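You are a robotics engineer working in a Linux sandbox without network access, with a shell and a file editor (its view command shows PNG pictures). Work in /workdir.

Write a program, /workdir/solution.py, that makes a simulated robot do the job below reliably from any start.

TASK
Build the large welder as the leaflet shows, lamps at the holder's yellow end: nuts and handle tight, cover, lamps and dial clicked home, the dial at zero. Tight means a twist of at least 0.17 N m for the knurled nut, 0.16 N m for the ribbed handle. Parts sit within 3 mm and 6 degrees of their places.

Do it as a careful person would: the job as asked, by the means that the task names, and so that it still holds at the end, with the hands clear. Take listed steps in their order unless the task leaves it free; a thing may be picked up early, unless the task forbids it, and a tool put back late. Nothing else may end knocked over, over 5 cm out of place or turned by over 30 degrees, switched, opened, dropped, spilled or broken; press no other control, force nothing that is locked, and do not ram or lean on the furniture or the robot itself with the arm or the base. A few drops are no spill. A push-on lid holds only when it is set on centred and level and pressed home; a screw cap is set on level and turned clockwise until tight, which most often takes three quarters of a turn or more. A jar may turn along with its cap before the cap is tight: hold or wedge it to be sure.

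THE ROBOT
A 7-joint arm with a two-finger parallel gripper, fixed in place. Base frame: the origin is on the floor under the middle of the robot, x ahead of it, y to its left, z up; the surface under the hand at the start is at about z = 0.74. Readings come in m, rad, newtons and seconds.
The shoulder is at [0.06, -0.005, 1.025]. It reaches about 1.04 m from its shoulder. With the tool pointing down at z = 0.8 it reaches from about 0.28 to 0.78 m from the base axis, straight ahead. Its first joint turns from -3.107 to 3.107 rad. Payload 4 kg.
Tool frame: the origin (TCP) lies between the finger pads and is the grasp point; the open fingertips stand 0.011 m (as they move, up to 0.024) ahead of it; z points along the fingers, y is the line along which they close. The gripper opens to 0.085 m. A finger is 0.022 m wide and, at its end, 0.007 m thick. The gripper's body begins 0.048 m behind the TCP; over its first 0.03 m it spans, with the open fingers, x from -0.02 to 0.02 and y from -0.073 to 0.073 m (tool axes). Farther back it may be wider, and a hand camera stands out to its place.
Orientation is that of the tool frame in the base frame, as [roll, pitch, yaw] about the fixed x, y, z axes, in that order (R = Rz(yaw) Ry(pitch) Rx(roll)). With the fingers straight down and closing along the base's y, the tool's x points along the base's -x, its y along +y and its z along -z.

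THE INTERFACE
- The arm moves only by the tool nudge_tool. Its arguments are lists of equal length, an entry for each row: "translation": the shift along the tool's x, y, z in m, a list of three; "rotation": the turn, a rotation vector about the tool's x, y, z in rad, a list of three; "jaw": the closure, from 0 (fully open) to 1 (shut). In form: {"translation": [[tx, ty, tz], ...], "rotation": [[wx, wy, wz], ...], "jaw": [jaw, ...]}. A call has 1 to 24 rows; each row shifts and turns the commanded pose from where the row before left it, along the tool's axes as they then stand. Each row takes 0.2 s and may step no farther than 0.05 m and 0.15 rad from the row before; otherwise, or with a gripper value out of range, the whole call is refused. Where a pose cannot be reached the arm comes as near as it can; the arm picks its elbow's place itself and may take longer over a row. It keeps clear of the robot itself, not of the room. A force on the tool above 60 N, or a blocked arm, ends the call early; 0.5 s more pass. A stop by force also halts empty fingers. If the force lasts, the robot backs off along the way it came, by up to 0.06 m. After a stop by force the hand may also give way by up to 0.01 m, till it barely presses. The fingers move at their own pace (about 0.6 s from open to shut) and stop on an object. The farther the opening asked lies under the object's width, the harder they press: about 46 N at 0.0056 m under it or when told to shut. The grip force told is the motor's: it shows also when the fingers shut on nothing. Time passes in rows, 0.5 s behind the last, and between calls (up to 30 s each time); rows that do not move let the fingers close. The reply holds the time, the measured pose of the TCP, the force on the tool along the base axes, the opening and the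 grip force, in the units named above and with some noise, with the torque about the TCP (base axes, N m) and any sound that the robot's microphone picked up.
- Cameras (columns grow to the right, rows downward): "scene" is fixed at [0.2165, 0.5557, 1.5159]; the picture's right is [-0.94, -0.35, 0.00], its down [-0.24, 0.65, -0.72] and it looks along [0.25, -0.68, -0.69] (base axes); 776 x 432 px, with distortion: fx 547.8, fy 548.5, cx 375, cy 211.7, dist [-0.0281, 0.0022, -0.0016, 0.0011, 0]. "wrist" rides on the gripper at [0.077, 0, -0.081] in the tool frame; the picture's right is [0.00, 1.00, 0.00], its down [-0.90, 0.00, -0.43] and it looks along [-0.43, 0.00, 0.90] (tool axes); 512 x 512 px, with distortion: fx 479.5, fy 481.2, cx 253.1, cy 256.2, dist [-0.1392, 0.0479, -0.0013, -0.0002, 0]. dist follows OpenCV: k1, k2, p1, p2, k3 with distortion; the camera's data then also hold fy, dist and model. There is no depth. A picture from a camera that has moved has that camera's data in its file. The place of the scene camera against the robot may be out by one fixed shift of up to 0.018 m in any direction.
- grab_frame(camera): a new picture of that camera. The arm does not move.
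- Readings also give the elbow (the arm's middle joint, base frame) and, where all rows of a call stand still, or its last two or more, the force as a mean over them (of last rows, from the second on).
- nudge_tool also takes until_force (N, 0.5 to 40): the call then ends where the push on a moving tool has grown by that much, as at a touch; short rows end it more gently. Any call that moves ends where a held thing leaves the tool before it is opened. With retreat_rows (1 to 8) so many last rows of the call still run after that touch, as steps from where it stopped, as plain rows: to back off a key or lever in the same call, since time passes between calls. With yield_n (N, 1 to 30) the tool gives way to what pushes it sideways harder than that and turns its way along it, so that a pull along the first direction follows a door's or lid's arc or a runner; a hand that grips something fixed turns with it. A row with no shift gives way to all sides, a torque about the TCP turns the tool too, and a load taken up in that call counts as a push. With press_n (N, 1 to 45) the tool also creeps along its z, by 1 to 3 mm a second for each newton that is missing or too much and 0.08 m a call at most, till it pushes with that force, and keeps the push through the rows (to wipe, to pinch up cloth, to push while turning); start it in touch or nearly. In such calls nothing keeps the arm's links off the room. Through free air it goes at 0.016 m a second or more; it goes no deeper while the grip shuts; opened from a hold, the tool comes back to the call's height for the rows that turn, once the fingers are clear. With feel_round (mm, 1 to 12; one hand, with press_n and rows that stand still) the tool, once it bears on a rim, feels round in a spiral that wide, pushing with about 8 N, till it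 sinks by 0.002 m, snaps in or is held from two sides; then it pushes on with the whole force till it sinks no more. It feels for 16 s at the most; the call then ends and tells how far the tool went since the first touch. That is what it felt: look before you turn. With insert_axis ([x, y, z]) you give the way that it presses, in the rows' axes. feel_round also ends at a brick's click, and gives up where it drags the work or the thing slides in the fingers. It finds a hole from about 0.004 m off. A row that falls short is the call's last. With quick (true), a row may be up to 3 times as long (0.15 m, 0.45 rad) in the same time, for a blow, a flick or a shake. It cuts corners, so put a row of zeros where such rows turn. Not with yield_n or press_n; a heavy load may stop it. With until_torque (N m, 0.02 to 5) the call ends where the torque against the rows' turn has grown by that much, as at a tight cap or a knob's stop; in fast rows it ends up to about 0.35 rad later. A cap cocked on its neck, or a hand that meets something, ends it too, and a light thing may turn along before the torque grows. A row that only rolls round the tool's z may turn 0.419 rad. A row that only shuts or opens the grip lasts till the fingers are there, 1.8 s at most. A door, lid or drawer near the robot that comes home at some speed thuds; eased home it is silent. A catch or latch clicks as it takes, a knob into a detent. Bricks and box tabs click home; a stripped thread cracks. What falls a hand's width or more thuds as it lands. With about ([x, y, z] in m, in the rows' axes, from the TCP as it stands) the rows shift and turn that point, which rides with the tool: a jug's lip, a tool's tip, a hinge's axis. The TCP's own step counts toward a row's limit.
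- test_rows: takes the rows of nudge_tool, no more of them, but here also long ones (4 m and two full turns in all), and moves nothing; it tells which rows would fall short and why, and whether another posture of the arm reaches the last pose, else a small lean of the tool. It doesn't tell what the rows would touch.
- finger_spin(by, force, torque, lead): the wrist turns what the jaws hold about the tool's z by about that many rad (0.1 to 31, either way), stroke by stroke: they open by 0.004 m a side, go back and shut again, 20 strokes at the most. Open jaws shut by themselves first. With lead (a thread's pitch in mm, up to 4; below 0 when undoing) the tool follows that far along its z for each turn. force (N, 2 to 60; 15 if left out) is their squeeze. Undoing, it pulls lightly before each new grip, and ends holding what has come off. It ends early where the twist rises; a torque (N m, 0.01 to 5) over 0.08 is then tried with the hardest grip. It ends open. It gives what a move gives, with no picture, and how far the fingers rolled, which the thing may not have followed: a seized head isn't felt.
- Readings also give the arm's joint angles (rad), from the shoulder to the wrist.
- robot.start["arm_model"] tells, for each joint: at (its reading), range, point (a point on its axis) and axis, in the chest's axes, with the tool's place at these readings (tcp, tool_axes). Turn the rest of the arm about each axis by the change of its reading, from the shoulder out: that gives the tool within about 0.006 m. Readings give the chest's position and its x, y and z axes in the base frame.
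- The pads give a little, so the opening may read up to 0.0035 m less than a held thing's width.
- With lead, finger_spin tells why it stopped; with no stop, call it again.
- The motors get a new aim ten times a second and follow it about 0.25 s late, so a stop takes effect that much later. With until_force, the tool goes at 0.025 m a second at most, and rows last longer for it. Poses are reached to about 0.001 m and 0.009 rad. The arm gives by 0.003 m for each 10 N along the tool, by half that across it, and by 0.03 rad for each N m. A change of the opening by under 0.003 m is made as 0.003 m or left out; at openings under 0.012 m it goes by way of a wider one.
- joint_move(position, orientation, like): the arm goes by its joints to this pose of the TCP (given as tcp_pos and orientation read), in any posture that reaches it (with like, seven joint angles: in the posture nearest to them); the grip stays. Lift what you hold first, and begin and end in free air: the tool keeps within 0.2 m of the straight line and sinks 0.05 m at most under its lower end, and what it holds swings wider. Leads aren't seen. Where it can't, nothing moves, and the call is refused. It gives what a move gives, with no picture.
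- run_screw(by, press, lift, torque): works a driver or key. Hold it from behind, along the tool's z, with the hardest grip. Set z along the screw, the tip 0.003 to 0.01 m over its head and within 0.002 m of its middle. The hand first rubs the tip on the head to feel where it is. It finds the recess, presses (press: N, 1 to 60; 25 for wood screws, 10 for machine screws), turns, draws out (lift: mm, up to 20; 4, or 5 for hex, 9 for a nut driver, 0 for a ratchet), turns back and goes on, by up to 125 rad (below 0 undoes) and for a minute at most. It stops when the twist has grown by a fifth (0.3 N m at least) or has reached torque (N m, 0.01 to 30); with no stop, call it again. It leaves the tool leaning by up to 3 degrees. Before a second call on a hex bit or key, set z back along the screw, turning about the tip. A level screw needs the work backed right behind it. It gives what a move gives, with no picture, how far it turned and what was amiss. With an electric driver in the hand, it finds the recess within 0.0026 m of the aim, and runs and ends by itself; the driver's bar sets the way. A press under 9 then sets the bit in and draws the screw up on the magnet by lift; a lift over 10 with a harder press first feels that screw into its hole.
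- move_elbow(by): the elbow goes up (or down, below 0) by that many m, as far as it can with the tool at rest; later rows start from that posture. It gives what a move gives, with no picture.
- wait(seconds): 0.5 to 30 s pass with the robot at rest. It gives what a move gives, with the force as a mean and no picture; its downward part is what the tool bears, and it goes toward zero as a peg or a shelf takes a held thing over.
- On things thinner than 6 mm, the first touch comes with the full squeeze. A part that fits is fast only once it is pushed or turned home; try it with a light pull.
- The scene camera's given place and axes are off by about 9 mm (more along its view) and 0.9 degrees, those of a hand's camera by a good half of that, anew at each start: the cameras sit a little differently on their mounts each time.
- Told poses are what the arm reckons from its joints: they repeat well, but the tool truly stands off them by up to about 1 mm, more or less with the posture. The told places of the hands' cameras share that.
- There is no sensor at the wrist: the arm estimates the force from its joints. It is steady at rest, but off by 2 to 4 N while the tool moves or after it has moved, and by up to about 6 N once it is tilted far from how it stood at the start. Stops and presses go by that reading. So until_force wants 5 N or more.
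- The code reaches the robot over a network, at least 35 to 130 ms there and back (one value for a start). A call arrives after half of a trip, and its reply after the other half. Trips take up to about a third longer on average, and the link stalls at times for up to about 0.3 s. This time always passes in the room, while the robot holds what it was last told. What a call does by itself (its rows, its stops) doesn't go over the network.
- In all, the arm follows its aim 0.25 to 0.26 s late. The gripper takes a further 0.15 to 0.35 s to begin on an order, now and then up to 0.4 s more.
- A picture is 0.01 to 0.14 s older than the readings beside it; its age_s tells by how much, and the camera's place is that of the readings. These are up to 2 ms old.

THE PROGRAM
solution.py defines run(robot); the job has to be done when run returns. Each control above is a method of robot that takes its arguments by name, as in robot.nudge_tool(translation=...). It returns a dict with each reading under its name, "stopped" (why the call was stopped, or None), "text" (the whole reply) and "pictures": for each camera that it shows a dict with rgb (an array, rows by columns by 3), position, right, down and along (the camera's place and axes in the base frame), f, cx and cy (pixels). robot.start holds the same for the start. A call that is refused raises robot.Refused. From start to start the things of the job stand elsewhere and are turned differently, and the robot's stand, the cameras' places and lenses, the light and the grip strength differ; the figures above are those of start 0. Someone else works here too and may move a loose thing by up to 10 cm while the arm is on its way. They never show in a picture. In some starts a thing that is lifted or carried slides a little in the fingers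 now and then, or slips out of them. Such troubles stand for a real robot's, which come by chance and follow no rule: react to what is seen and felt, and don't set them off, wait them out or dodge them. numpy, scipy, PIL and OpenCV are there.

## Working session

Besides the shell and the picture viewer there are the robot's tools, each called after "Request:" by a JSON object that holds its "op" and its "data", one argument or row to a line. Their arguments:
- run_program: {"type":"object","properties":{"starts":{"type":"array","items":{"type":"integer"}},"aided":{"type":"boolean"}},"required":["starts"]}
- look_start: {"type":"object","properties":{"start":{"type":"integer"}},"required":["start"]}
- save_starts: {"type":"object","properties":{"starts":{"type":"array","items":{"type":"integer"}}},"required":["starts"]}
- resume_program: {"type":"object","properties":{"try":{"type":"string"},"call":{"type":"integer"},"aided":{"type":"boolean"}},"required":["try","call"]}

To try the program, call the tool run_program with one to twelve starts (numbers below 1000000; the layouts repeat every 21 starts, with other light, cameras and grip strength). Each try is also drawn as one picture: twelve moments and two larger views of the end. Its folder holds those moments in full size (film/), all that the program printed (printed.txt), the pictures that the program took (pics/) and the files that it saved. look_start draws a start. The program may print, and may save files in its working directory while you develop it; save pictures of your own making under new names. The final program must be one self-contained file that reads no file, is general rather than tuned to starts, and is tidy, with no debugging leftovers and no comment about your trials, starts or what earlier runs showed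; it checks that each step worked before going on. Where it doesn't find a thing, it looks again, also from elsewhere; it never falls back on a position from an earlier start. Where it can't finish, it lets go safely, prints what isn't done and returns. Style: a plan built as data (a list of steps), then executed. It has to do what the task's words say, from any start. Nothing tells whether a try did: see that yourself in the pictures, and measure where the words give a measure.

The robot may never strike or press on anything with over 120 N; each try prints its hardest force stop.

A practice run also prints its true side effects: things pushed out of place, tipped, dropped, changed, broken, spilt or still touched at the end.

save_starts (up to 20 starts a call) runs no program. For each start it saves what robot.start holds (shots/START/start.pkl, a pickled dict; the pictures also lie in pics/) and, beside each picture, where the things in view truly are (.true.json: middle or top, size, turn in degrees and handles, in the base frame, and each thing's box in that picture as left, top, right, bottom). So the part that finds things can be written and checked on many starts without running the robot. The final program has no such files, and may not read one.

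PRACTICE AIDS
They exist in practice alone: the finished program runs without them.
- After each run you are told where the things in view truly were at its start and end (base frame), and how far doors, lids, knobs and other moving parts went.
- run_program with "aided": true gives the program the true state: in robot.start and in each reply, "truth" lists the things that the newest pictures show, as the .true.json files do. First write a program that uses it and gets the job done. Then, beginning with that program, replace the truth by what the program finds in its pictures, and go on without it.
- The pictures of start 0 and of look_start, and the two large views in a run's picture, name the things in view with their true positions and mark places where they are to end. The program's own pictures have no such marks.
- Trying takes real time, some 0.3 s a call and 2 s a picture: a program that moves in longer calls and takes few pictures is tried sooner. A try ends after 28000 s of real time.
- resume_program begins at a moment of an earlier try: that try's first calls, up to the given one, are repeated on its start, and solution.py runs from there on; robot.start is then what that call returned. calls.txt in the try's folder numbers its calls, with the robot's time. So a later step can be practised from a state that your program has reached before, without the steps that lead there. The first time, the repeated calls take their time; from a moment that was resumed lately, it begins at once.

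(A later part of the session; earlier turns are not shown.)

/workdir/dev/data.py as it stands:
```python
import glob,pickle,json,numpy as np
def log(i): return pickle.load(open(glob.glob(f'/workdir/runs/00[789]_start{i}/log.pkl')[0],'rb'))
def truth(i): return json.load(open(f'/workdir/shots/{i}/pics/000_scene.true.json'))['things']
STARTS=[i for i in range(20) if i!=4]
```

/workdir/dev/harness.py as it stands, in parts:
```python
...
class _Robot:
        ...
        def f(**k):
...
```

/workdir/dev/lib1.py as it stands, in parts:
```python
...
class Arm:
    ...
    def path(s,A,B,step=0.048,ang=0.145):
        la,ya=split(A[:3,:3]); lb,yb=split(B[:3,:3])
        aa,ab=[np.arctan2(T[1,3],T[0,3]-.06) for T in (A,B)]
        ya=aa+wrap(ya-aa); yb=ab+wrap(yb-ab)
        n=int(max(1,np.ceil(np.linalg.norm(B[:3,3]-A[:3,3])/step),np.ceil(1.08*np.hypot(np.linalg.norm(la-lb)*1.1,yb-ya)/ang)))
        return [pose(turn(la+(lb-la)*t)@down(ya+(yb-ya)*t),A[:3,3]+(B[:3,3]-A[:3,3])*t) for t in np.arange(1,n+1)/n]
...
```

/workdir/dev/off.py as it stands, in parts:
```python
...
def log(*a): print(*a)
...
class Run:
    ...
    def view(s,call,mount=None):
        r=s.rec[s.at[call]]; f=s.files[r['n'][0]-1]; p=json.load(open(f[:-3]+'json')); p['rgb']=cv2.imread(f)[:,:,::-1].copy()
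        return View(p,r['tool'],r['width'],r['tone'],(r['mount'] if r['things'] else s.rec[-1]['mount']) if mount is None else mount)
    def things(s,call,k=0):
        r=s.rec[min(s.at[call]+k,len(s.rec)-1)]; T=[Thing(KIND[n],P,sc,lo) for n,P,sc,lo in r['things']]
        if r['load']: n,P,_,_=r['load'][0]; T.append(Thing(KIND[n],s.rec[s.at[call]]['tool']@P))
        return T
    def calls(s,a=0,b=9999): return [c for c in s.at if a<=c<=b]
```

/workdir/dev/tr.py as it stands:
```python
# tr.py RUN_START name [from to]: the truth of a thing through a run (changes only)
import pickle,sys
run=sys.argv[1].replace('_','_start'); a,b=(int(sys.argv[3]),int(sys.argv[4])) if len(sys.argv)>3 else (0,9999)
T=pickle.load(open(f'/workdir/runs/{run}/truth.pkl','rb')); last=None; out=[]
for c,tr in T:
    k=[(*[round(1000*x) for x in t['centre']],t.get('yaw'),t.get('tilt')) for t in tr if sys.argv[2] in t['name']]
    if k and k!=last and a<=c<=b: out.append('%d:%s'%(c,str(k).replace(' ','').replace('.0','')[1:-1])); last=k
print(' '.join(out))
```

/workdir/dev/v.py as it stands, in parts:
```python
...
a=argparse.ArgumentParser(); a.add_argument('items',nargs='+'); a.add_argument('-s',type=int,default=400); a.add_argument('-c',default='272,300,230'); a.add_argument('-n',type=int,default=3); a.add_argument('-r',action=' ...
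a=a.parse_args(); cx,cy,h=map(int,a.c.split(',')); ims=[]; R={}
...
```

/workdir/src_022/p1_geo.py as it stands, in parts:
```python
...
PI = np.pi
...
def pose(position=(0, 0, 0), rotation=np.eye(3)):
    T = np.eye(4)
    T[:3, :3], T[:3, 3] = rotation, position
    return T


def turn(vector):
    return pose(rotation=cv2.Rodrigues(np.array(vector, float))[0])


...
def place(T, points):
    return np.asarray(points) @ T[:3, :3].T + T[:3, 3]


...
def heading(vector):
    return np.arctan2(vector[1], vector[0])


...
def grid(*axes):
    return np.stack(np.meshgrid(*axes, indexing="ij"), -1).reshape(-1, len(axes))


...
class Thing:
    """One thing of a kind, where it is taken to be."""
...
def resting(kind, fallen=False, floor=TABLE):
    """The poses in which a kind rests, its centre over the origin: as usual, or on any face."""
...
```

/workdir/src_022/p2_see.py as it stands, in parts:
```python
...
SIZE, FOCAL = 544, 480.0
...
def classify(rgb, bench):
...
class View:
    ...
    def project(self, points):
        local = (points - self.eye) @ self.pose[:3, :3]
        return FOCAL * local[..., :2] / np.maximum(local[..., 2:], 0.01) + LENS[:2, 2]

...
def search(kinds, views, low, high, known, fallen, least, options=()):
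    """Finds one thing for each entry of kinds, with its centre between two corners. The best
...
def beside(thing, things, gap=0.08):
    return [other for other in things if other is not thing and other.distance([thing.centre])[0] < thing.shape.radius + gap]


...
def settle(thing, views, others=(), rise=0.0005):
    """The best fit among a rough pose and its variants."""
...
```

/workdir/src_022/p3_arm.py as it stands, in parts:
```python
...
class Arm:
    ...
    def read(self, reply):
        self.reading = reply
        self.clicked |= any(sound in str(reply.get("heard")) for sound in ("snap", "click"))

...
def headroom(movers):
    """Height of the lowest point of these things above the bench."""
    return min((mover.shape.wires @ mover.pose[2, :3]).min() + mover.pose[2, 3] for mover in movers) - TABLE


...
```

```bash
cd /workdir && cat src/p1_geo.py
```

```text
"""Builds the large pipe welder as its leaflet shows.

Every part is a small model of boxes and rods. The hand camera is calibrated against the
holder and the fingers, the parts are found and measured by fitting their models to its
pictures, and PLAN is then carried out step by step, each step being checked.
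"""
import itertools
from dataclasses import dataclass
from functools import cached_property, lru_cache, partial

import cv2
import numpy as np
from scipy.optimize import least_squares
from scipy.spatial.transform import Rotation

MM = 1e-3
PI = np.pi
TABLE = 0.74
X, Y, Z = np.eye(3)
inv = np.linalg.inv
norm = np.linalg.norm


# ---------------------------------------------------------------- poses

def pose(position=(0, 0, 0), rotation=np.eye(3)):
    T = np.eye(4)
    T[:3, :3], T[:3, 3] = rotation, position
    return T


def turn(vector):
    return pose(rotation=cv2.Rodrigues(np.array(vector, float))[0])


def rotvec(T):
    return Rotation.from_matrix(T[:3, :3]).as_rotvec()


def place(T, points):
    return np.asarray(points) @ T[:3, :3].T + T[:3, 3]


def twisted(T, twist, centre):
    """T shifted by twist[:3] and turned about centre by twist[3:]."""
    return pose(centre + twist[:3]) @ turn(twist[3:]) @ pose(-centre) @ T


def apart(A, B):
    """Distance and angle between two poses."""
    return norm(A[:3, 3] - B[:3, 3]), norm(rotvec(inv(A) @ B))


def wrap(angle):
    return (angle + PI) % (2 * PI) - PI


def heading(vector):
    return np.arctan2(vector[1], vector[0])


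def outward(angle):
    return np.array([np.cos(angle), np.sin(angle), 0.0])


def spread(low, high, step):
    """Middles of the equal pieces, none longer than step, that fill an interval."""
    count = max(1, int(np.ceil((high - low) / step)))
    return low + (np.arange(count) + 0.5) * (high - low) / count


def grid(*axes):
    return np.stack(np.meshgrid(*axes, indexing="ij"), -1).reshape(-1, len(axes))


# ---------------------------------------------------------------- shapes

(BENCH, BLUE, GOLD, GREEN, RED, BLACK, WHITE, GREY, WOOD, SHINY, HOLE, PAPER, GLEAM) = COLOURS = range(13)


def box(x0, x1, y0, y1, z0, z1, colour):
    return x0, x1, y0, y1, z0, z1, False, colour


def slab(x, y, z0, z1, colour):
    return box(-x, x, -y, y, z0, z1, colour)


def rod(radius, z0, z1, colour, x=0.0, y=0.0):
    return x - radius, x + radius, y - radius, y + radius, z0, z1, True, colour


def spot(radius, z, colour=HOLE, x=0.0, y=0.0):
    """A hole or a round mark in a top face."""
    return rod(radius, z - 0.5, z, colour, x, y)


def patch(x0, x1, y0, y1, z, colour=HOLE):
    """A slot or a straight mark in a top face."""
    return box(x0, x1, y0, y1, z - 0.5, z, colour)


def pocket(x0, x1, y):
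    """The walls round a pocket of the flange."""
    w, z = 1.5, (7.8, 11.5, BLACK)
    return (box(x0 - w, x0, -y - w, y + w, *z), box(x1, x1 + w, -y - w, y + w, *z),
            box(x0 - w, x1 + w, y, y + w, *z), box(x0 - w, x1 + w, -y - w, -y, *z))


class Shape:
    """Boxes and upright rods, given in mm. Where faces coincide, the later solid shows."""

    def __init__(self, *solids):
        table = np.array(solids, float)
        self.low, self.high = table[:, 0:6:2] * MM, table[:, 1:6:2] * MM
        self.middle, self.half = (self.high + self.low) / 2, (self.high - self.low) / 2
        self.round, self.colour = table[:, 6] > 0, table[:, 7].astype(int)
        self.corners = grid(*zip(self.low.min(0), self.high.max(0)))
        self.centre = self.corners.mean(0)
        self.radius = norm(self.corners[0] - self.centre)
        self.spacing = np.clip(self.radius / 20, 1.0 * MM, 8 * MM)

    @cached_property
    def rims(self):
        """Points on the edges that don't depend on the point of view, with their tangents."""
        return [np.vstack(column) for column in zip(*self._rims())]

    def _rims(self):
        for middle, half, is_round in zip(self.middle, self.half, self.round):
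            if is_round:
                angles = spread(0, 2 * PI, min(0.5, self.spacing / half[0]))
                ring = np.c_[np.cos(angles), np.sin(angles), 0 * angles]
                for side in (-1, 1):
                    yield middle + (ring + side * Z) * half, np.cross(Z, ring)
                continue
            for axis in np.flatnonzero(half > 1.2 * MM):
                steps = [[-h, h] for h in half]
                steps[axis] = spread(0.8 * MM - half[axis], half[axis] - 0.8 * MM, self.spacing)
                points = middle + grid(*steps)
                yield points, np.tile(np.eye(3)[axis], (len(points), 1))

    @cached_property
    def wires(self):
        """Points that cage the shape, close enough together for finding collisions."""
        points = [np.zeros((0, 3))]
        for middle, half, is_round in zip(self.middle, self.half, self.round):
            lines = [np.linspace(-h, h, 2 + int(h / max(2 * MM, self.radius / 40))) for h in half]
            if is_round:
                ring = np.array([outward(a) for a in spread(0, 2 * PI, 0.53)]) * half
                points += [middle + ring + z * Z for z in lines[2]]
                continue
            for axis in range(3):
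                points.append(middle + grid(*(lines[k] if k == axis else (-half[k], half[k]) for k in range(3))))
        return np.vstack(points)

    def edges(self, eye):
        """Points on the edges and outlines as seen from eye, with their tangents."""
        points, tangents = [self.rims[0]], [self.rims[1]]
        for index in np.flatnonzero(self.round & (self.half[:, 2] > 1.2 * MM)):
            middle, (radius, _, reach) = self.middle[index], self.half[index]
            sight = (eye - middle)[:2]
            if norm(sight) > 1.5 * radius:
                heights = spread(0.8 * MM - reach, reach - 0.8 * MM, self.spacing)
                for side in (-1, 1):
                    angle = heading(sight) + side * np.arccos(radius / norm(sight))
                    points.append(middle + radius * outward(angle) + np.outer(heights, Z))
                    tangents.append(np.tile(Z, (len(heights), 1)))
        return np.vstack(points), np.vstack(tangents)

    def cast(self, origin, rays, shrink=0.0):
        """How far each ray goes to the first solid (inf where it misses), and which that is."""
        half = np.maximum(self.half - shrink, 1e-6)
        start = ((origin[..., None, :] - self.middle) / half).T.astype(np.float32)
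        start = start.reshape(3, len(half), -1)
        way = (rays[:, None, :] / half).T.astype(np.float32) + np.float32(1e-9)
        centre, width = -start / way, abs(1 / way)
        if self.round.any():
            (sx, sy), (wx, wy) = start[:2, self.round], way[:2, self.round]
            square = wx * wx + wy * wy
            centre[:2, self.round] = -(sx * wx + sy * wy) / square
            width[:2, self.round] = np.sqrt(np.maximum(square - (sx * wy - sy * wx) ** 2, 0)) / square
        enter, leave = (centre - width).max(0), (centre + width).min(0)
        enter = np.where((enter < leave) & (leave > 0), enter, np.inf)
        enter *= 1 - 2e-5 * np.arange(len(half), dtype=np.float32)[:, None]
        return enter.min(0), enter.argmin(0)

    def distance(self, points):
        """Distance of points from the shape (below zero inside)."""
        offset = abs(points[:, None, :] - self.middle)
        offset[:, self.round, 0] = norm(offset[:, self.round, :2], axis=2)
        offset[:, self.round, 1] = 0
        offset -= self.half
        return (norm(np.maximum(offset, 0), axis=2) + np.minimum(offset.max(2), 0)).min(1)


SIDES = (-1, 1)
STUD = 56.0


@dataclass(eq=False)
class Kind:
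    """A kind of thing. Its frame has the origin under its middle, z up as it is fitted and
    x away from the holder's yellow end."""
    name: str
    shape: Shape
    count: int = 1
    same: int = 1       # turns about z in which it is the same; 0 for a round thing
    alike: int = 1      # turns about z in which it looks much the same
    rests: tuple = (0,)  # leans about y, in degrees, in which it stands or lies unless it has fallen
    ends: int = 1       # 2 where it looks the same upside down
    echoes: tuple = ()  # shifts (mm) by which a fit may be out and still look fair
    hold: tuple = ()    # mm: height of the gripping point, how far the tips may pass it, widths across y and x


def lamp(name, colour):
    return Kind(name, Shape(rod(4.15, 0, 9.1, BLACK), rod(7.8, 9.1, 11.9, SHINY), rod(7.6, 9.1, 22.7, colour),
                            rod(5, 22.7, 24, colour)), same=0, rests=(90, 0, 180), hold=(18, 6, 15.6))


def tube(name, radius, height, bore, colour, hold):
    return Kind(name, Shape(rod(radius, 0, height, colour), spot(bore, height, SHINY), rod(bore, 0, 0.5, SHINY)),
                count=2, same=0, ends=2, hold=(*hold, 2 * radius))


HOLDER = Kind("holder", Shape(
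    slab(97.9, 33.8, 0, 5.6, BLUE), box(-67.8, 78.1, -19.9, 19.9, 5.6, 35.9, BLUE),
    box(-78.1, -67.8, -19.9, 19.9, 5.6, 35.9, GOLD), patch(-67.3, 67.3, -10.8, 10.8, 35.9, BLUE),
    *[rod(5.4, 5.6, 8.8, SHINY, 88 * i, 21.9 * j) for i in SIDES for j in SIDES]), alike=2)
LEAFLET = Kind("leaflet", Shape(box(0, 3, -210, 210, 0, 297, PAPER)), rests=(30,),
               echoes=tuple(5 * k * Y for k in range(-6, 7)))
STAND = Kind("leaflet's stand", Shape(box(3, 192, -213, 213, 0, 3, PAPER)))
RACK = Kind("rack", Shape(
    slab(114.8, 18, 0, 23.7, WOOD), *[spot(r, 23.7, HOLE, 48 * i - 96) for i, r in enumerate((6.7, 6.7, 4.7, 5.2, 5.2))]),
    alike=2)
PLATE = Kind("heating plate", Shape(
    slab(65.9, 10.05, 0, 69.9, GREY), spot(4.35, 69.9), *[spot(6.4, 69.9, HOLE, 27 * i) for i in SIDES],
    *[rod(r, low, high, SHINY, STUD * i) for r, low, high in ((2.9, 69.9, 109.8), (2.9, 109.8, 128.5), (2, 128.5, 129.6))
      for i in SIDES]), same=2, hold=(64, 16, 20))
PROBE = Kind("temperature probe", Shape(
    rod(3.7, 0, 31.8, GOLD), rod(6, 31.8, 47, RED), rod(1.8, 47, 50.2, GOLD)), same=0, hold=(42, 8, 12.2))
HEATER = Kind("cartridge heater", Shape(
    rod(5.8, 0, 47.8, SHINY), rod(8.2, 47.8, 63.1, WHITE), rod(1.75, 63.1, 66.3, GOLD)),
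    count=2, same=0, hold=(58, 8, 16.4))
CERAMIC = tube("ceramic spacer", 9, 23.4, 3.4, WHITE, hold=(18, 12))
SHIELD = Kind("heat shield", Shape(
    slab(69.9, 23.9, 13.6, 14.8, GREY), *[box(-69.9, 69.9, 23.3 * j - 0.6, 23.3 * j + 0.6, 0, 13.6, SHINY) for j in SIDES],
    patch(-35.8, 35.8, -4.8, 4.8, 14.8), *[spot(3.6, 14.8, HOLE, STUD * i) for i in SIDES]),
    same=2, hold=(11, 8, 48))
SPACER = tube("short spacer", 8.7, 13.8, 4.2, BLACK, hold=(10, 7))
FLANGE = Kind("mounting flange", Shape(
    slab(75, 28.85, 0, 7.8, BLACK), *[spot(3.85, 7.8, HOLE, STUD * i) for i in SIDES],
    *pocket(-40.9, -12.9, 12), *pocket(-8, 42, 16.55),
    *[box(67 * i - 2.8, 67 * i + 2.8, 21.9 * j - 2.8, 21.9 * j + 2.8, 7.8, 14.7, BLACK) for i in SIDES for j in SIDES]),
    alike=2, hold=(6, 5, 58))
NUT = tube("knurled nut", 10.9, 12, 3.4, GOLD, hold=(9, 5.5))
THERMOSTAT = Kind("thermostat", Shape(
    slab(12.8, 11, 0, 15.4, BLACK), slab(14.4, 11.4, 15.4, 16.2, GREY), rod(2.6, 16.2, 38, SHINY),
    rod(4.85, 16.2, 18.1, SHINY), patch(-11.5, 11.5, -9.7, -7.3, 16.2, GREY),
    *[box(12.8, 16.4, 6.1 * j - 2.4, 6.1 * j + 2.4, 5.6, 6.6, GOLD) for j in SIDES]),
    alike=4, hold=(14, 7, 23, 29.5))
COOLER = Kind("cooler", Shape(
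    box(-23.6, 16.5, -15.5, 15.5, 0, 13.5, SHINY), box(-23.6, 16.5, -15.5, 15.5, 13.5, 14.2, GREY),
    box(16.5, 22.5, -4.2, 4.2, 0, 12.9, SHINY), *[box(x, x + 1.4, -15.5, 15.5, 0, 13.5, SHINY) for x in (18.3, 22.5)],
    *[patch(x, x + 1.4, -15.5, 15.5, 13.5, GLEAM) for x in (18.3, 22.5)]),
    alike=4, echoes=tuple(3.5 * k * X for k in (-2, -1, 1, 2)), hold=(11, 4.5, 31, 48))
COVER = Kind("cover", Shape(
    slab(74.8, 28.9, 0, 28, GREEN), spot(11, 28, WHITE, -59, -14), spot(11, 28, RED, -59, 14),
    *[spot(r, 28, colour, -59, 14 * j) for r, colour in ((6.75, GREEN), (4.5, HOLE)) for j in SIDES],
    spot(4.8, 28, HOLE, -26.9), rod(3.9, 28, 39.3, SHINY, 24)), alike=2, hold=(20, 13, 58))
DIAL = Kind("dial", Shape(rod(12.8, 0, 14.9, BLACK), rod(12.05, 14.9, 16, BLACK), patch(-1.4, 1.4, -12.6, -0.7, 16.3, WHITE)),
            alike=24, hold=(12, 9, 25.6))
WHITE_LAMP, RED_LAMP = lamp("white lamp", WHITE), lamp("red lamp", RED)
HANDLE = Kind("handle", Shape(
    rod(16.8, 0, 90.6, GREEN), rod(15, 90.6, 93, GREEN), rod(3.9, 0, 0.5, GREEN),
    *[spot(16.8, 13.3 + 12 * k, GREEN) for k in range(6)]), same=0, rests=(90, 0, 180), hold=(56, 16, 33.8))

# The order of looking for things: a small one could be taken for a piece of a larger one.
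GROUPS = ((LEAFLET, RACK), (COVER, PLATE, FLANGE, SHIELD, HANDLE), (COOLER, THERMOSTAT, HEATER, PROBE),
          (DIAL, NUT, SPACER, CERAMIC, RED_LAMP, WHITE_LAMP))


@dataclass(eq=False)
class Thing:
    """One thing of a kind, where it is taken to be."""
    kind: Kind
    pose: np.ndarray
    score: float = 0.0
    loose: bool = True

    @property
    def shape(self):
        return self.kind.shape

    @property
    def centre(self):
        return place(self.pose, self.shape.centre)

    @property
    def fallen(self):
        return all(abs(np.arccos(np.clip(self.pose[2, 2], -1, 1)) - np.radians(lean)) > 0.12 for lean in self.kind.rests)

    def lies_at(self, T):
        error = inv(self.pose) @ T
        return norm(error[:3, 3]) < 0.02 and error[2, 2] > 0.99 and (self.kind.same == 0 or error[0, 0] > 0.99)

    def turn_over(self):
        self.pose = self.pose @ twisted(np.eye(4), np.r_[0, 0, 0, PI * X], self.shape.centre)

    def cast(self, origin, rays, shrink=0.0):
        return self.shape.cast(place(inv(self.pose), origin), rays @ self.pose[:3, :3], shrink)

    def distance(self, points):
        return self.shape.distance(place(inv(self.pose), points))


def resting(kind, fallen=False, floor=TABLE):
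    """The poses in which a kind rests, its centre over the origin: as usual, or on any face."""
    attitudes = [turn(np.radians(lean) * Y) for lean in kind.rests]
    if fallen:
        sides = [turn(PI / 2 * Y) @ turn(PI / 2 * k * Z) for k in range(4 // (kind.same or 4))]
        attitudes = [np.eye(4), *sides] + [turn(PI * Y)] * (kind.ends == 1)
    return [pose(place(T, kind.shape.centre) * [-1, -1, 0] + (floor - place(T, kind.shape.corners)[:, 2].min()) * Z) @ T
            for T in attitudes]


def gap(one, other, enough):
    """The distance between two things, or enough where they are farther apart than that."""
    for a, b in ((one, other), (other, one)):
        if a.distance([b.centre])[0] > b.shape.radius + enough:
            return enough
    for a, b in ((one, other), (other, one)):
        points = place(inv(a.pose) @ b.pose, b.shape.wires)
        points = points[((points > a.shape.corners[0] - enough) & (points < a.shape.corners[-1] + enough)).all(1)]
        if len(points):
            enough = min(enough, a.shape.distance(points).min())
    return enough


def tip_ahead(width):
    """How far the fingertips stand ahead of the TCP at this opening."""
    return np.sqrt(0.05685 ** 2 - (width / 2 - 0.0053) ** 2) - 0.0323


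# Boxes of a finger: x, y outward from its gripping face, z from its tip.
PADS = (-10.4, 11, 1.7, 6.85, -37, -2.9), (-10.4, 0, 0, 1.7, -37, -4.5), (-6, 6, 0, 1.7, -12, 0)
SHADE = (-12, 12, -0.7, 8, -39, 0.7), (-9, 9, 7, 17, -40, -6), (-15, 15, 3, 60, -62, -36)
BULK = ((-11, 11, 0, 7, -38, -3), (-9.7, 9.7, 0, 7, -4, -1.2), (-7.5, 7.5, 0, 7, -2, 0),
        (-8, 8, 7, 15, -38, -6), (-14, 14, 3, 24, -50, -30), (-20, 20, 3, 38, -70, -44))
PALM = Kind("palm", Shape(slab(20, 73, -85, -48, BLACK), rod(46, -150, -78, BLACK),
                          box(35, 100, -47, 47, -140, -70, BLACK), box(-63, -40, -28, 28, -125, -88, BLACK)))
WRIST = Kind("wrist", Shape(rod(48, -350, -150, WHITE)))


@lru_cache(200)
def jaws(width, boxes):
    """Both fingers in the tool frame."""
    tip, inner = tip_ahead(width) / MM, width / 2 / MM
    return Kind("fingers", Shape(*[
        box(x0, x1, *sorted((side * (inner + y0), side * (inner + y1))), tip + z0, tip + z1, BLACK)
        for x0, x1, y0, y1, z0, z1 in boxes for side in SIDES]))
```

```bash
cd /workdir/dev && export OMP_NUM_THREADS=1 OPENBLAS_NUM_THREADS=1; python3 tr.py 022_27 cover | head -40; grep -n "cover" ../runs/022_start27/log.txt | head -30; cat off.py; cat harness.py
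```

```text
1:(610,-389,760,-51,0) 569:(611,-389,760,-51,0) 570:(611,-388,760,-51,0) 571:(610,-389,789,-51,0) 572:(379,-340,935,156,90) 573:(379,-340,834,166,90) 575:(379,-341,822,157,90) 576:(379,-341,815,180,90) 577:(378,-341,815,180,90) 578:(378,-341,815,0,90) 588:(378,-341,815,180,90) 590:(378,-341,845,40,90) 591:(268,-364,769,76,90) 611:(274,-365,773,74,96) 613:(275,-364,801,74,96) 614:(331,-394,833,-10,93) 616:(331,-394,820,-10,93) 617:(332,-394,816,-14,93) 618:(332,-394,816,-18,93) 619:(335,-394,815,-52,91) 620:(336,-395,815,-52,90) 623:(336,-396,815,-52,90) 633:(336,-396,815,-50,90) 634:(338,-398,815,-178,90) 635:(338,-398,815,-177,90) 636:(339,-398,845,179,90) 637:(473,-434,833,1,46) 638:(330,-400,777,60,2) 640:(331,-400,764,60,2) 641:(331,-400,761,60,1) 642:(331,-400,760,60,1) 643:(331,-401,760,60,0) 659:(331,-401,790,60,0) 660:(503,-237,969,-153,1) 661:(550,-141,939,-89,1) 663:(550,-141,931,-89,1) 665:(551,-142,927,-89,1) 666:(550,-141,887,-89,0) 672:(551,-141,886,-89,0) 673:(552,-141,886,-89,1) 674:(550,-141,886,-89,0) 696:(551,-141,886,-89,0) 702:(552,-141,886,-89,0) 703:(552,-141,886,-89,1) 704:(553,-141,886,-89,1) 705:(550,-141,886,-89,0) 751:(551,-141,886,-89,0) 752:(552,-141,886,-89,1) 754:(550,-141,886,-89,0) 795:(551,-141,886,-89,0) 797:(550,-141,886,-89,0) 800:(551,-141,886,-89,0) 801:(552,-141,886,-89,1) 802:(554,-141,886,-89,2) 803:(556,-141,886,-89,3) 804:(550,-141,886,-89,0) 849:(550,-140,886,-89,0)
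3:  46   51 stock holder (550.1 -140.3 757.9) yaw -90.0 lean 0.0 s 0.91; rack (675.3 59.4 752.5) yaw -90.0 lean 0.0 s 0.92; leaflet (853.1 -140.6 872.2) yaw -0.1 lean 30.0 s 0.82; leaflet's stand (875.0 -140.7 745.9) yaw -0.1 lean 0.0 s 0.00; heat shield (366.2 138.8 747.4) yaw 123.2 lean 0.0 s 0.93; mounting flange (401.7 -582.2 747.3) yaw -127.9 lean 0.0 s 0.92; handle (599.1 -537.5 756.2) yaw 56.1 lean 90.0 s 0.88; cover (610.6 -388.9 759.6) yaw -50.4 lean 0.0 s 0.76; heating plate (534.6 122.4 804.8) yaw 66.0 lean 0.0 s 0.73; cooler (480.9 -265.9 747.1) yaw -132.4 lean 0.0 s 0.84; cartridge heater (620.6 -189.0 773.1) yaw 0.0 lean 0.0 s 0.72; temperature probe (480.4 -145.4 765.1) yaw 0.0 lean 0.0 s 0.71; thermostat (683.4 -172.5 759.0) yaw 118.0 lean 0.0 s 0.71; cartridge heater (649.6 242.2 773.1) yaw 0.0 lean 0.0 s 0.67; knurled nut (376.4 -357.0 746.0) yaw 0.0 lean 0.0 s 0.88; knurled nut (443.3 -383.2 746.0) yaw 0.0 lean 0.0 s 0.86; short spacer (623.7 -123.7 746.9) yaw 0.0 lean 0.0 s 0.83; short spacer (612.4 31.1 746.9) yaw 0.0 lean 0.0 s 0.80; white lamp (710.0 -89.1 747.5) yaw -35.7 lean 90.0 s 0.76; ceramic spacer (556.9 5.0 751.7) yaw 0.0 lean 0.0 s 0.75; dial (724.8 -415.9 748.1) yaw 176.1 lean 0.0 s 0.74; ceramic spacer (584.6 267.6 751.7) yaw 0.0 lean 0.0 s 0.74; red lamp (734.3 61.1 747.5) yaw -32.1 lean 90.0 s 0.71
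259: 560 1284 == cover cpu 151 [-0.32, 0.71, -0.15, 1.1, 0.13, 1.49, 0.17]
260: 564 1292   seen cover (610.4 -388.9 759.7) yaw -50.5 lean 0.0 s 0.79 [-0.2 0.1 0.1 | 0 0 -2] [79.3 42. ]
261: 564 1292   SOUGHT cover (610.5 -388.9 748.4) yaw 129.5 lean 179.7 s 0.89
262: 564 1292   STAGE cover (390.1 -340.3 814.8) yaw 0.0 lean 90.0 s 0.00 
268: 583 1332   seen cover (389.5 -340.7 814.8) yaw 0.2 lean 90.2 s 0.65 [-0.3 -0.2 0.1 | -3 2 3] [63.6 22.3]
269: 583 1332   STAGE cover (330.1 -400.3 759.6) yaw -120.0 lean 0.0 s 0.00 
275: 598 1360   seen cover (331.5 -383.2 759.3) yaw -0.2 lean 0.0 s 0.04 [-0.1 0.1 -0.3 | 0 0 -3] [3.4 3.1]
276: 598 1360   SOUGHT cover (278.8 -367.5 767.8) yaw -13.7 lean 90.5 s 0.55
277: 602 1369   seen cover (279.1 -367.3 768.8) yaw -13.6 lean 90.1 s 0.61 [0.3 0.2 -0.4 | -3 -6 2] [61.2 19. ]
278: 606 1374   seen cover (279.1 -367.4 768.9) yaw -13.6 lean 90.2 s 0.63 [0.0 -0.1 -0.1 | 1 1 0] [62.2 18.8]
279: 606 1374   STAGE cover (330.1 -400.3 814.8) yaw -60.0 lean 90.0 s 0.00 
285: 628 1422   seen cover (331.1 -400.2 815.2) yaw 125.3 lean 89.7 s 0.27 [20.9 -32.9 -0.1 | 15 21 -3050] [35.1 13.5]
286: 628 1422   SOUGHT cover (336.1 -395.7 814.6) yaw 128.5 lean 90.0 s 0.90
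287: 628 1422   STAGE cover (330.1 -400.3 759.6) yaw 60.0 lean 0.0 s 0.00 
293: 652 1477   seen cover (330.7 -400.7 759.8) yaw 59.9 lean 0.5 s 0.78 [0.3 0.2 -0.3 | 0 -0 0] [78.1 41. ]
328: 711 1571   rebase cover [-0.0 -0.2 0.0 | 0 -0 -0]
354: 760 1665   rebase cover [-0.0 -0.0 0.0 | 0 -0 1]
382: 811 1772   rebase cover [0.0 0.0 0.0 | -0 0 1]
407: 855 1930   rebase cover [-0.1 0.1 0.0 | -0 -0 -2]
import sys,pickle,time,os
def log(*a): print(*a)
def record(*a): pass
def mark(*a): pass
for f in ('p1_geo','p2_see','p3_arm','p4_bench','p5_job'):
    if os.path.exists(f'/workdir/src/{f}.py'): exec(compile(open(f'/workdir/src/{f}.py').read(),f'/workdir/src/{f}.py','exec'))
import data
from data import truth,STARTS
cv2.setNumThreads(1)
np.set_printoptions(precision=2,suppress=True,linewidth=170)
COL=np.array([(120,150,170),(200,60,20),(0,200,255),(0,200,0),(0,0,255),(0,0,0),(255,255,255),(200,150,200),(20,70,130)],np.uint8)
KINDS=(HOLDER,)+sum(GROUPS,())
KIND={k.name:k for k in KINDS+(STAND,)}
def load(i,mount=np.eye(4),names=('survey','calib')):
    L=data.log(i); b=bench_tone(L[12]['cam']['rgb'])
    d=np.mean([(camera_pose(l['cam'])@inv(CAMERA)-l['T'])[:3,3] for l in L[10:]],0)
    return [View(l['cam'],pose(-d)@camera_pose(l['cam'])@inv(CAMERA),min(l['w'],.085),b,mount) for l in L if l['name'] in names],b
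exec(open('/workdir/dev/draw.py').read())
def sheet(ims,n=4,name='a.png'):
    while len(ims)%n: ims=ims+[ims[0]*0]
    cv2.imwrite('/workdir/view/'+name,np.vstack([np.hstack(ims[i:i+n]) for i in range(0,len(ims),n)]))
import glob,json
class Run:
    def __init__(s,name):
        s.d='/workdir/runs/'+name; s.rec=pickle.load(open(s.d+'/rec.pkl','rb'))
        s.files=[f for f in sorted(glob.glob(s.d+'/pics/*_wrist.png'),key=lambda f:int(os.path.basename(f).split('_')[0])) if '/000_' not in f]
        s.at={r['n'][1]:i for i,r in enumerate(s.rec)}
    def view(s,call,mount=None):
        r=s.rec[s.at[call]]; f=s.files[r['n'][0]-1]; p=json.load(open(f[:-3]+'json')); p['rgb']=cv2.imread(f)[:,:,::-1].copy()
        return View(p,r['tool'],r['width'],r['tone'],(r['mount'] if r['things'] else s.rec[-1]['mount']) if mount is None else mount)
    def things(s,call,k=0):
        r=s.rec[min(s.at[call]+k,len(s.rec)-1)]; T=[Thing(KIND[n],P,sc,lo) for n,P,sc,lo in r['things']]
        if r['load']: n,P,_,_=r['load'][0]; T.append(Thing(KIND[n],s.rec[s.at[call]]['tool']@P))
        return T
    def calls(s,a=0,b=9999): return [c for c in s.at if a<=c<=b]

# ---- development harness
import pickle, time, os, traceback, json
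cv2.setNumThreads(1)
np.set_printoptions(precision=1, suppress=True, linewidth=200)
_log = open('log.txt', 'w'); _rec = []; _t = [0.0, 0]; _pics = {}
def log(*a):
    print('%4d %4.0f' % (_t[1], _t[0]), *a, file=_log, flush=True)
def _dump(things): return [(t.kind.name, t.pose.copy(), t.score, t.loose) for t in things]
def record(bench, picture, view):
    _rec.append(dict(n=picture['n'], tool=view.tool, width=view.width, tone=bench.tone, mount=bench.mount, things=_dump(bench.things),
                     load=_dump([bench.load]) if bench.load else None))
def mark(job, left):
    b = job.bench
    log('==', left[0].name if left else 'end', 'cpu %.0f' % time.process_time(), np.round(job.arm.reading['joint angles'], 2).tolist())
    pickle.dump(dict(things=_dump(b.things), fitted={k: b.things.index(v) for k, v in job.fitted.items()}, mount=b.mount, offset=b.offset, tone=b.tone,
                     lift=job.arm.lift, left=len(left), aim=job.arm.aim, opening=job.arm.opening, call=_t[1]), open('state_%d.pkl' % _t[1], 'wb'))
    pickle.dump(_rec, open('rec.pkl', 'wb'))
class _Robot:
    def __init__(self, robot): self._r = robot; self.start = robot.start; self.Refused = robot.Refused
    def __getattr__(self, name):
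        def f(**k):
            _t[1] += 1
            r = getattr(self._r, name)(**k)
            _t[0] = r.get('t', _t[0])
            if 'wrist' in r.get('pictures', {}): _pics[len(_pics)] = 1; r['pictures']['wrist']['n'] = (len(_pics), _t[1])
            print(_t[1], name, np.round(r.get('joint angles', []), 2).tolist(), file=_jl, flush=True)
            if r.get('truth'): _truth.append((_t[1], r['truth']))
            for k in r:
                if k not in _usual and k != 'taken' and not k.startswith(('stopped in', 'the tool went', 'fingers rolled', 'strokes')): log('  EXTRA', k, str(r[k])[:150])
            return r
        return f
_truth = []; _jl = open('joints.txt', 'w'); _todo = None
_usual = ('stopped,text,t,tcp_pos,orientation,wrist_force,wrist_torque,gripper_width,gripper_force,joint angles,elbow,pictures,truth,mean force,chest position,chest axes,' "joints allow a turn about the tool's z of").split(',')
_run = run
def run(robot):
    global PLAN
    if os.path.exists('/workdir/dev/resume.txt'):
        s = pickle.load(open(open('/workdir/dev/resume.txt').read().strip(), 'rb'))
        _t[1] = s['call']; todo = PLAN[len(PLAN) - s['left']:][:s.get('steps', 99)]; globals()['_todo'] = todo
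        def prepare(job):
            b = job.bench; K = {k.name: k for k in sum(GROUPS, (HOLDER, STAND))}
            b.things = [Thing(K[n], T, sc, lo) for n, T, sc, lo in s['things']]; b.holder = b.things[0]; b.bounds = [Thing(k, b.holder.pose, loose=False) for k in NEXT_DOOR]
            job.fitted = {k: b.things[i] for k, i in s['fitted'].items()}
            b.mount, b.offset, b.tone = s['mount'], s['offset'], s['tone']; job.arm.aim, job.arm.opening, job.arm.lift = s['aim'], s['opening'], s.get('lift', np.zeros(3))
        Job.prepare = prepare
        if s.get('clicked'):
            _c = Job.carry_out
            def carry_out(job, step):
                Job.carry_out = _c; job.arm.clicked = True; job.persist(partial(job.attempt, step), job.seat(step))
            Job.carry_out = carry_out
    if os.path.exists('/workdir/dev/survey_only'): PLAN = []
    try:
        _run(_Robot(robot))
    except Exception:
        log(traceback.format_exc()); print(traceback.format_exc()[-600:])
    log('END cpu %.0f' % time.process_time())
    pickle.dump(_rec, open('rec.pkl', 'wb')); pickle.dump(_truth, open('truth.pkl', 'wb'))
```

```bash
cd /workdir && grep -hE "(SOUGHT|seen) (dial|cover|mounting|heat|cool|therm|cartr|temp).*lean 1[5-8][0-9]" runs/0{1,2}*/log.txt -H | cut -c1-170 | head -40; cd dev; export OMP_NUM_THREADS=1 OPENBLAS_NUM_THREADS=1; python3 tr.py 022_51 dial | head -5 | cut -c1-900; cat v.py | head -40
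```

```text
runs/022_start27/log.txt: 564 1292   SOUGHT cover (610.5 -388.9 748.4) yaw 129.5 lean 179.7 s 0.89
runs/022_start51/log.txt: 572 1320   SOUGHT dial (650.0 -477.1 746.6) yaw 68.1 lean 178.5 s 0.88

# v.py run:call[:k] ... [-z zoom] [-c cx,cy,half] [-n cols] [-r raw]
from off import *
import argparse
a=argparse.ArgumentParser(); a.add_argument('items',nargs='+'); a.add_argument('-s',type=int,default=400); a.add_argument('-c',default='272,300,230'); a.add_argument('-n',type=int,default=3); a.add_argument('-r',action='store_true'); a.add_argument('-k',default=None)
a=a.parse_args(); cx,cy,h=map(int,a.c.split(',')); ims=[]; R={}
for it in a.items:
    name,calls=it.split(':'); r=R.setdefault(name,Run(name.replace('_','_start')))
    if '-' in calls: cs=r.calls(*map(int,calls.split('-')))
    else: cs=[int(c) for c in calls.split(',')]
    for c in cs:
        v=r.view(c); T=r.things(c,1)
        if a.k:
            t=min([t for t in T if a.k in t.kind.name],key=lambda t:norm(v.project(t.centre)-272)); cx,cy=v.project(t.centre); h=1.4*t.shape.radius*FOCAL/norm(t.centre-v.eye)
        k=a.s/2/h; im=cv2.warpAffine(v.rgb[:,:,::-1],np.array([[k,0,a.s/2-k*cx],[0,k,a.s/2-k*cy]]),(a.s,a.s),flags=cv2.INTER_CUBIC); im=(255*(im/255.)**.7).astype(np.uint8)
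        if not a.r:
            for t in T:
                for p in (v.project(edge_terms(t,v,1,[o for o in beside(t,T) if o is not t])[0])-(cx,cy))*k+a.s/2: cv2.circle(im,(int(p[0]*16),int(p[1]*16)),9,(255,0,255),-1,cv2.LINE_AA,4)
        ims.append(txt(im,f'{name}:{c}'))
sheet(ims,min(a.n,len(ims)))
```

```bash
cd /workdir/dev; export OMP_NUM_THREADS=1 OPENBLAS_NUM_THREADS=1; python3 v.py 022_27:562,564 -k cover -r -n 2 && cp ../view/a.png ../view/b.png; python3 v.py 022_51:570,572 -k dial -r -n 2; python3 - <<'E'
import cv2,numpy as np
cv2.imwrite('/workdir/view/a.png',np.vstack([cv2.imread('/workdir/view/b.png'),cv2.imread('/workdir/view/a.png')]))
E
sed -n '/== dial/,/== white/p' ../runs/022_start51/log.txt | cut -c1-150 | head -40; cat tr.py
```

```text
 567 1311 == dial cpu 154 [-0.27, 0.86, -0.14, 0.73, 0.14, 1.7, 0.17]
 572 1320   seen dial (650.0 -477.0 748.0) yaw 59.0 lean 0.0 s 0.79 [0.4 -0.1 -0.1 | 0 0 -1] 
 572 1320   SOUGHT dial (650.0 -477.1 746.6) yaw 68.1 lean 178.5 s 0.88
 572 1320   STAGE dial (439.7 -279.8 752.8) yaw -90.0 lean 90.0 s 0.00 
 574 1355   last 0.93 e0.81 [-0.9 0.1 -0.7 | 16 -31 2] lean 59
 577 1360   gripped 25.5/25.6 44N [0.8 0.0 -0.0 | -5 -1 -0]
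 578 1360   hand [-0.2 -0.0 0.0 | -17 -0 10] skew [ 0.3 -0.  -0.3] e 0.78
 582 1369   hand [-0.0 -0.1 0.0  e 0.81
 584 1372   down 0.6 [0.5 0.2 0.6 | -2 2 -0] [-1.1  0.1  5.1]
 590 1383   seen dial (440.2 -278.9 753.3) yaw 89.3 lean 89.8 s 0.71 [-0.2 -15.6 0.9 | -366 -0 3108] [70.9 61.4]
 590 1383   STAGE dial (439.7 -279.8 748.1) yaw -30.0 lean 0.0 s 0.00 
 592 1391   last 1.07 e0.81 [-0.0 1.7 0.7 | -21 -119 2] lean 45
 595 1396   gripped 25.9/25.6 43N [0.1 -0.5 0.1 | -3 -1 -1]
 596 1396   hand [-0.1 -0.0 0.0 | -43 -0 43] skew [-0.2  0.   0.3] e 0.82
 600 1406   hand [0.1 0.0 -0.2  e 0.83
 602 1409   down 1.5 [0.4 -0.3 1.5 | -1 -6 -2] [-0.2  1.5  7.7]
 608 1421   seen dial (440.4 -279.9 748.3) yaw -31.3 lean 0.4 s 0.83 [0.2 0.2 0.0 | 0 -0 -21] 
 610 1424   last 0.93 e0.78 [-0.1 0.1 0.0 | -0 0 -0] lean 0
 613 1429   gripped 25.5/25.6 44N [-0.1 0.4 -0.3 | 2 -0 -3]
 614 1429   hand [-0.0 0.0 0.0 | -0 -0 29] skew [ 0.3 -0.  -0.4] e 0.79
 617 1434   hand [-0.0 0.0 -0.0  e 0.79
 617 1434   base [0.1 -0.2 0.0 | -0 -0 -0]  arm [-0.1 -0.3 -0.4 | -1 2 -2]
 619 1436   hand [-0.0 0.0 0.0  e 0.79
 619 1436   base [0.1 -0.1 0.0 | -0 -0 -1]  arm [-0.0 -0.3 0.0 | -0 3 -3]
 621 1440   down 1.6 [0.8 0.1 1.6 | 0 -2 5] [-1.6 -1.3  6.2]
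 626 1449   touch 0.5
 627 1451   press 15 0.4 [-2.1 -1.1 15.1] 
 628 1452   EXTRA heard snap
 628 1452   press 25 -0.6 [-3.4 -2.2 24.4] 
 629 1454   press 35 -0.6 [-4.5 -1.3 34.7] 
 637 1463   rebase plate [0.4 0.0 0.0 | -0 -0 -0]
 637 1463   rebase flange [0.3 0.0 0.0 | -0 0 0]
 637 1463   rebase thermostat [0.0 0.0 0.0 | -0 -0 0]
 637 1463   rebase cover [-0.1 -0.1 0.0 | 0 -0 -1]
 637 1463   check [70.7 79.5] [-0.1 -0.1 0.0 | 0 -0 22]
 637 1463 == white lamp cpu 198 [-0.35, 0.87, -0.36, 0.74, 0.29, 1.73, 0.1]
# tr.py RUN_START name [from to]: the truth of a thing through a run (changes only)
import pickle,sys
run=sys.argv[1].replace('_','_start'); a,b=(int(sys.argv[3]),int(sys.argv[4])) if len(sys.argv)>3 else (0,9999)
T=pickle.load(open(f'/workdir/runs/{run}/truth.pkl','rb')); last=None; out=[]
for c,tr in T:
    k=[(*[round(1000*x) for x in t['centre']],t.get('yaw'),t.get('tilt')) for t in tr if sys.argv[2] in t['name']]
    if k and k!=last and a<=c<=b: out.append('%d:%s'%(c,str(k).replace(' ','').replace('.0','')[1:-1])); last=k
print(' '.join(out))
```

View /workdir/view/a.png

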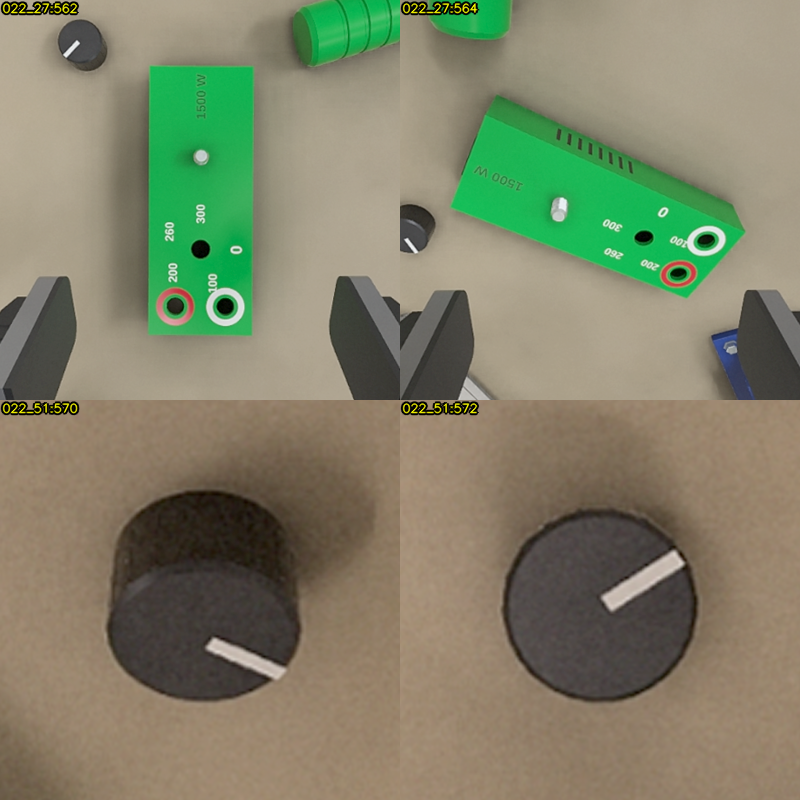

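```bash
cd /workdir/dev; export OMP_NUM_THREADS=1 OPENBLAS_NUM_THREADS=1; cat > t70.py <<'E'
from off import *
import re
rows=[]
for d in sorted(glob.glob('/workdir/runs/022_*')):
    r=Run(os.path.basename(d)); L=open(d+'/log.txt').read()
    for nm in ('dial','cover','mounting flange','heat shield','cooler','thermostat'):
        step={'mounting flange':'flange'}.get(nm,nm)
        m=re.search(r'== '+step+r' cpu.*\n(?:.*\n)*?\s*(\d+) +\d+ +seen '+nm,L)
        if not m: continue
        c=int(m.group(1)); cs=[x for x in r.calls(c-6,c)][-2:]
        views=[r.view(x) for x in cs]; T=r.things(cs[-1],1); part=[t for t in T if t.kind.name==nm]
        if not part: continue
        part=part[0]; oth=beside(part,T)
        def both(views):
            up=settle(part,views,oth)
            rest=resting(part.kind,True)[-1]
            dn=max((settle(Thing(part.kind,pose(part.centre*(1,1,0))@turn((heading(part.pose[:3,0])+k*PI)*Z)@rest),views,oth) for k in (0,1)),key=lambda t:t.score)
            return '%.2f/%.2f(%+.0f)'%(up.score,dn.score,1000*headroom([dn]))
        s=nm[:5]+' '+both(views)
        if nm=='dial':
            for v in views:
                px=v.project(place(part.pose,grid((-.002,.002),(-.0128,0),(.016,)))); mask=np.zeros((SIZE,SIZE),np.uint8)
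                cv2.fillConvexPoly(mask,cv2.convexHull(np.int32(np.rint(px))),1); mask=cv2.dilate(mask,np.ones((3,3),np.uint8))
                u,w=np.int32(v.project(place(part.pose,(0,.006,.016)))); v.rgb[mask>0]=v.rgb[w-2:w+3,u-2:u+3].mean((0,1))
                v.labels=classify(v.rgb,r.rec[-1]['tone'])
            s+=' blank '+both(views)
        rows.append(s)
    print(d[-2:],' | '.join(rows)); rows=[]
E
timeout 560 python3 t70.py
```

```text
24 dial 0.81/0.81(-2) blank 0.62/0.85(-2) | cover 0.79/0.54(-3) | mount 0.90/0.93(-7) | heat  0.77/0.54(+13) | coole 0.83/0.79(-0) | therm 0.70/0.12(-4)
27 dial 0.81/0.85(-2) blank 0.60/0.89(-1) | cover 0.89/0.44(-4) | mount 0.91/0.94(-7) | heat  0.78/0.47(+14) | coole 0.84/0.83(-1) | therm 0.64/0.15(-2)
42 dial 0.88/0.88(-2) blank 0.66/0.90(-2) | cover 0.79/0.74(-10) | mount 0.93/0.96(-7) | heat  0.75/0.48(+4) | coole 0.90/0.73(-1) | therm 0.57/0.06(-2)
43 dial 0.78/0.77(-3) blank 0.60/0.82(-3) | cover 0.79/0.87(-11) | mount 0.91/0.95(-7) | heat  0.76/0.45(+10) | coole 0.92/0.81(-1) | therm 0.62/0.14(-2)
45 dial 0.75/0.79(-1) blank 0.60/0.84(-1) | cover 0.78/0.55(-4) | mount 0.90/0.93(-7) | heat  0.70/0.49(+11) | coole 0.91/0.69(-1) | therm 0.69/0.11(-4)
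46 dial 0.80/0.83(-1) blank 0.61/0.83(-1) | cover 0.80/0.49(-4) | mount 0.91/0.95(-7) | heat  0.83/0.51(+12) | coole 0.91/0.78(-0) | therm 0.78/0.13(-4)
47 dial 0.87/0.85(-1) blank 0.64/0.89(-2) | cover 0.81/0.86(-11) | mount 0.91/0.95(-7) | heat  0.73/0.45(+13) | coole 0.74/0.76(-0) | therm 0.64/0.11(-4)
48 dial 0.80/0.84(-2) blank 0.60/0.87(-2) | cover 0.78/0.84(-11) | mount 0.91/0.94(-7) | heat  0.80/0.50(+13) | coole 0.80/0.81(-1) | therm 0.63/0.13(+0)
49 dial 0.75/0.79(-2) blank 0.58/0.83(-2) | cover 0.78/0.83(-10) | mount 0.87/0.93(-7) | heat  0.66/0.35(+6) | coole 0.82/0.71(-2) | therm 0.69/0.11(-5)
51 dial 0.88/0.88(-2) blank 0.86/0.86(-2) | cover 0.78/0.69(-6) | mount 0.92/0.94(-7) | heat  0.64/0.51(+12) | coole 0.84/0.85(-1) | therm 0.67/0.10(+0)
54 dial 0.69/0.73(-0) blank 0.55/0.78(-0) | cover 0.77/0.86(-11) | mount 0.85/0.90(-7) | heat  0.67/0.45(+13) | coole 0.81/0.77(-1) | therm 0.58/0.12(-7)
55 dial 0.82/0.86(-2) blank 0.61/0.88(-2) | cover 0.74/0.70(-8) | mount 0.91/0.93(-7) | heat  0.76/0.49(+6) | coole 0.92/0.72(-1) | therm 0.73/0.15(-6)
```

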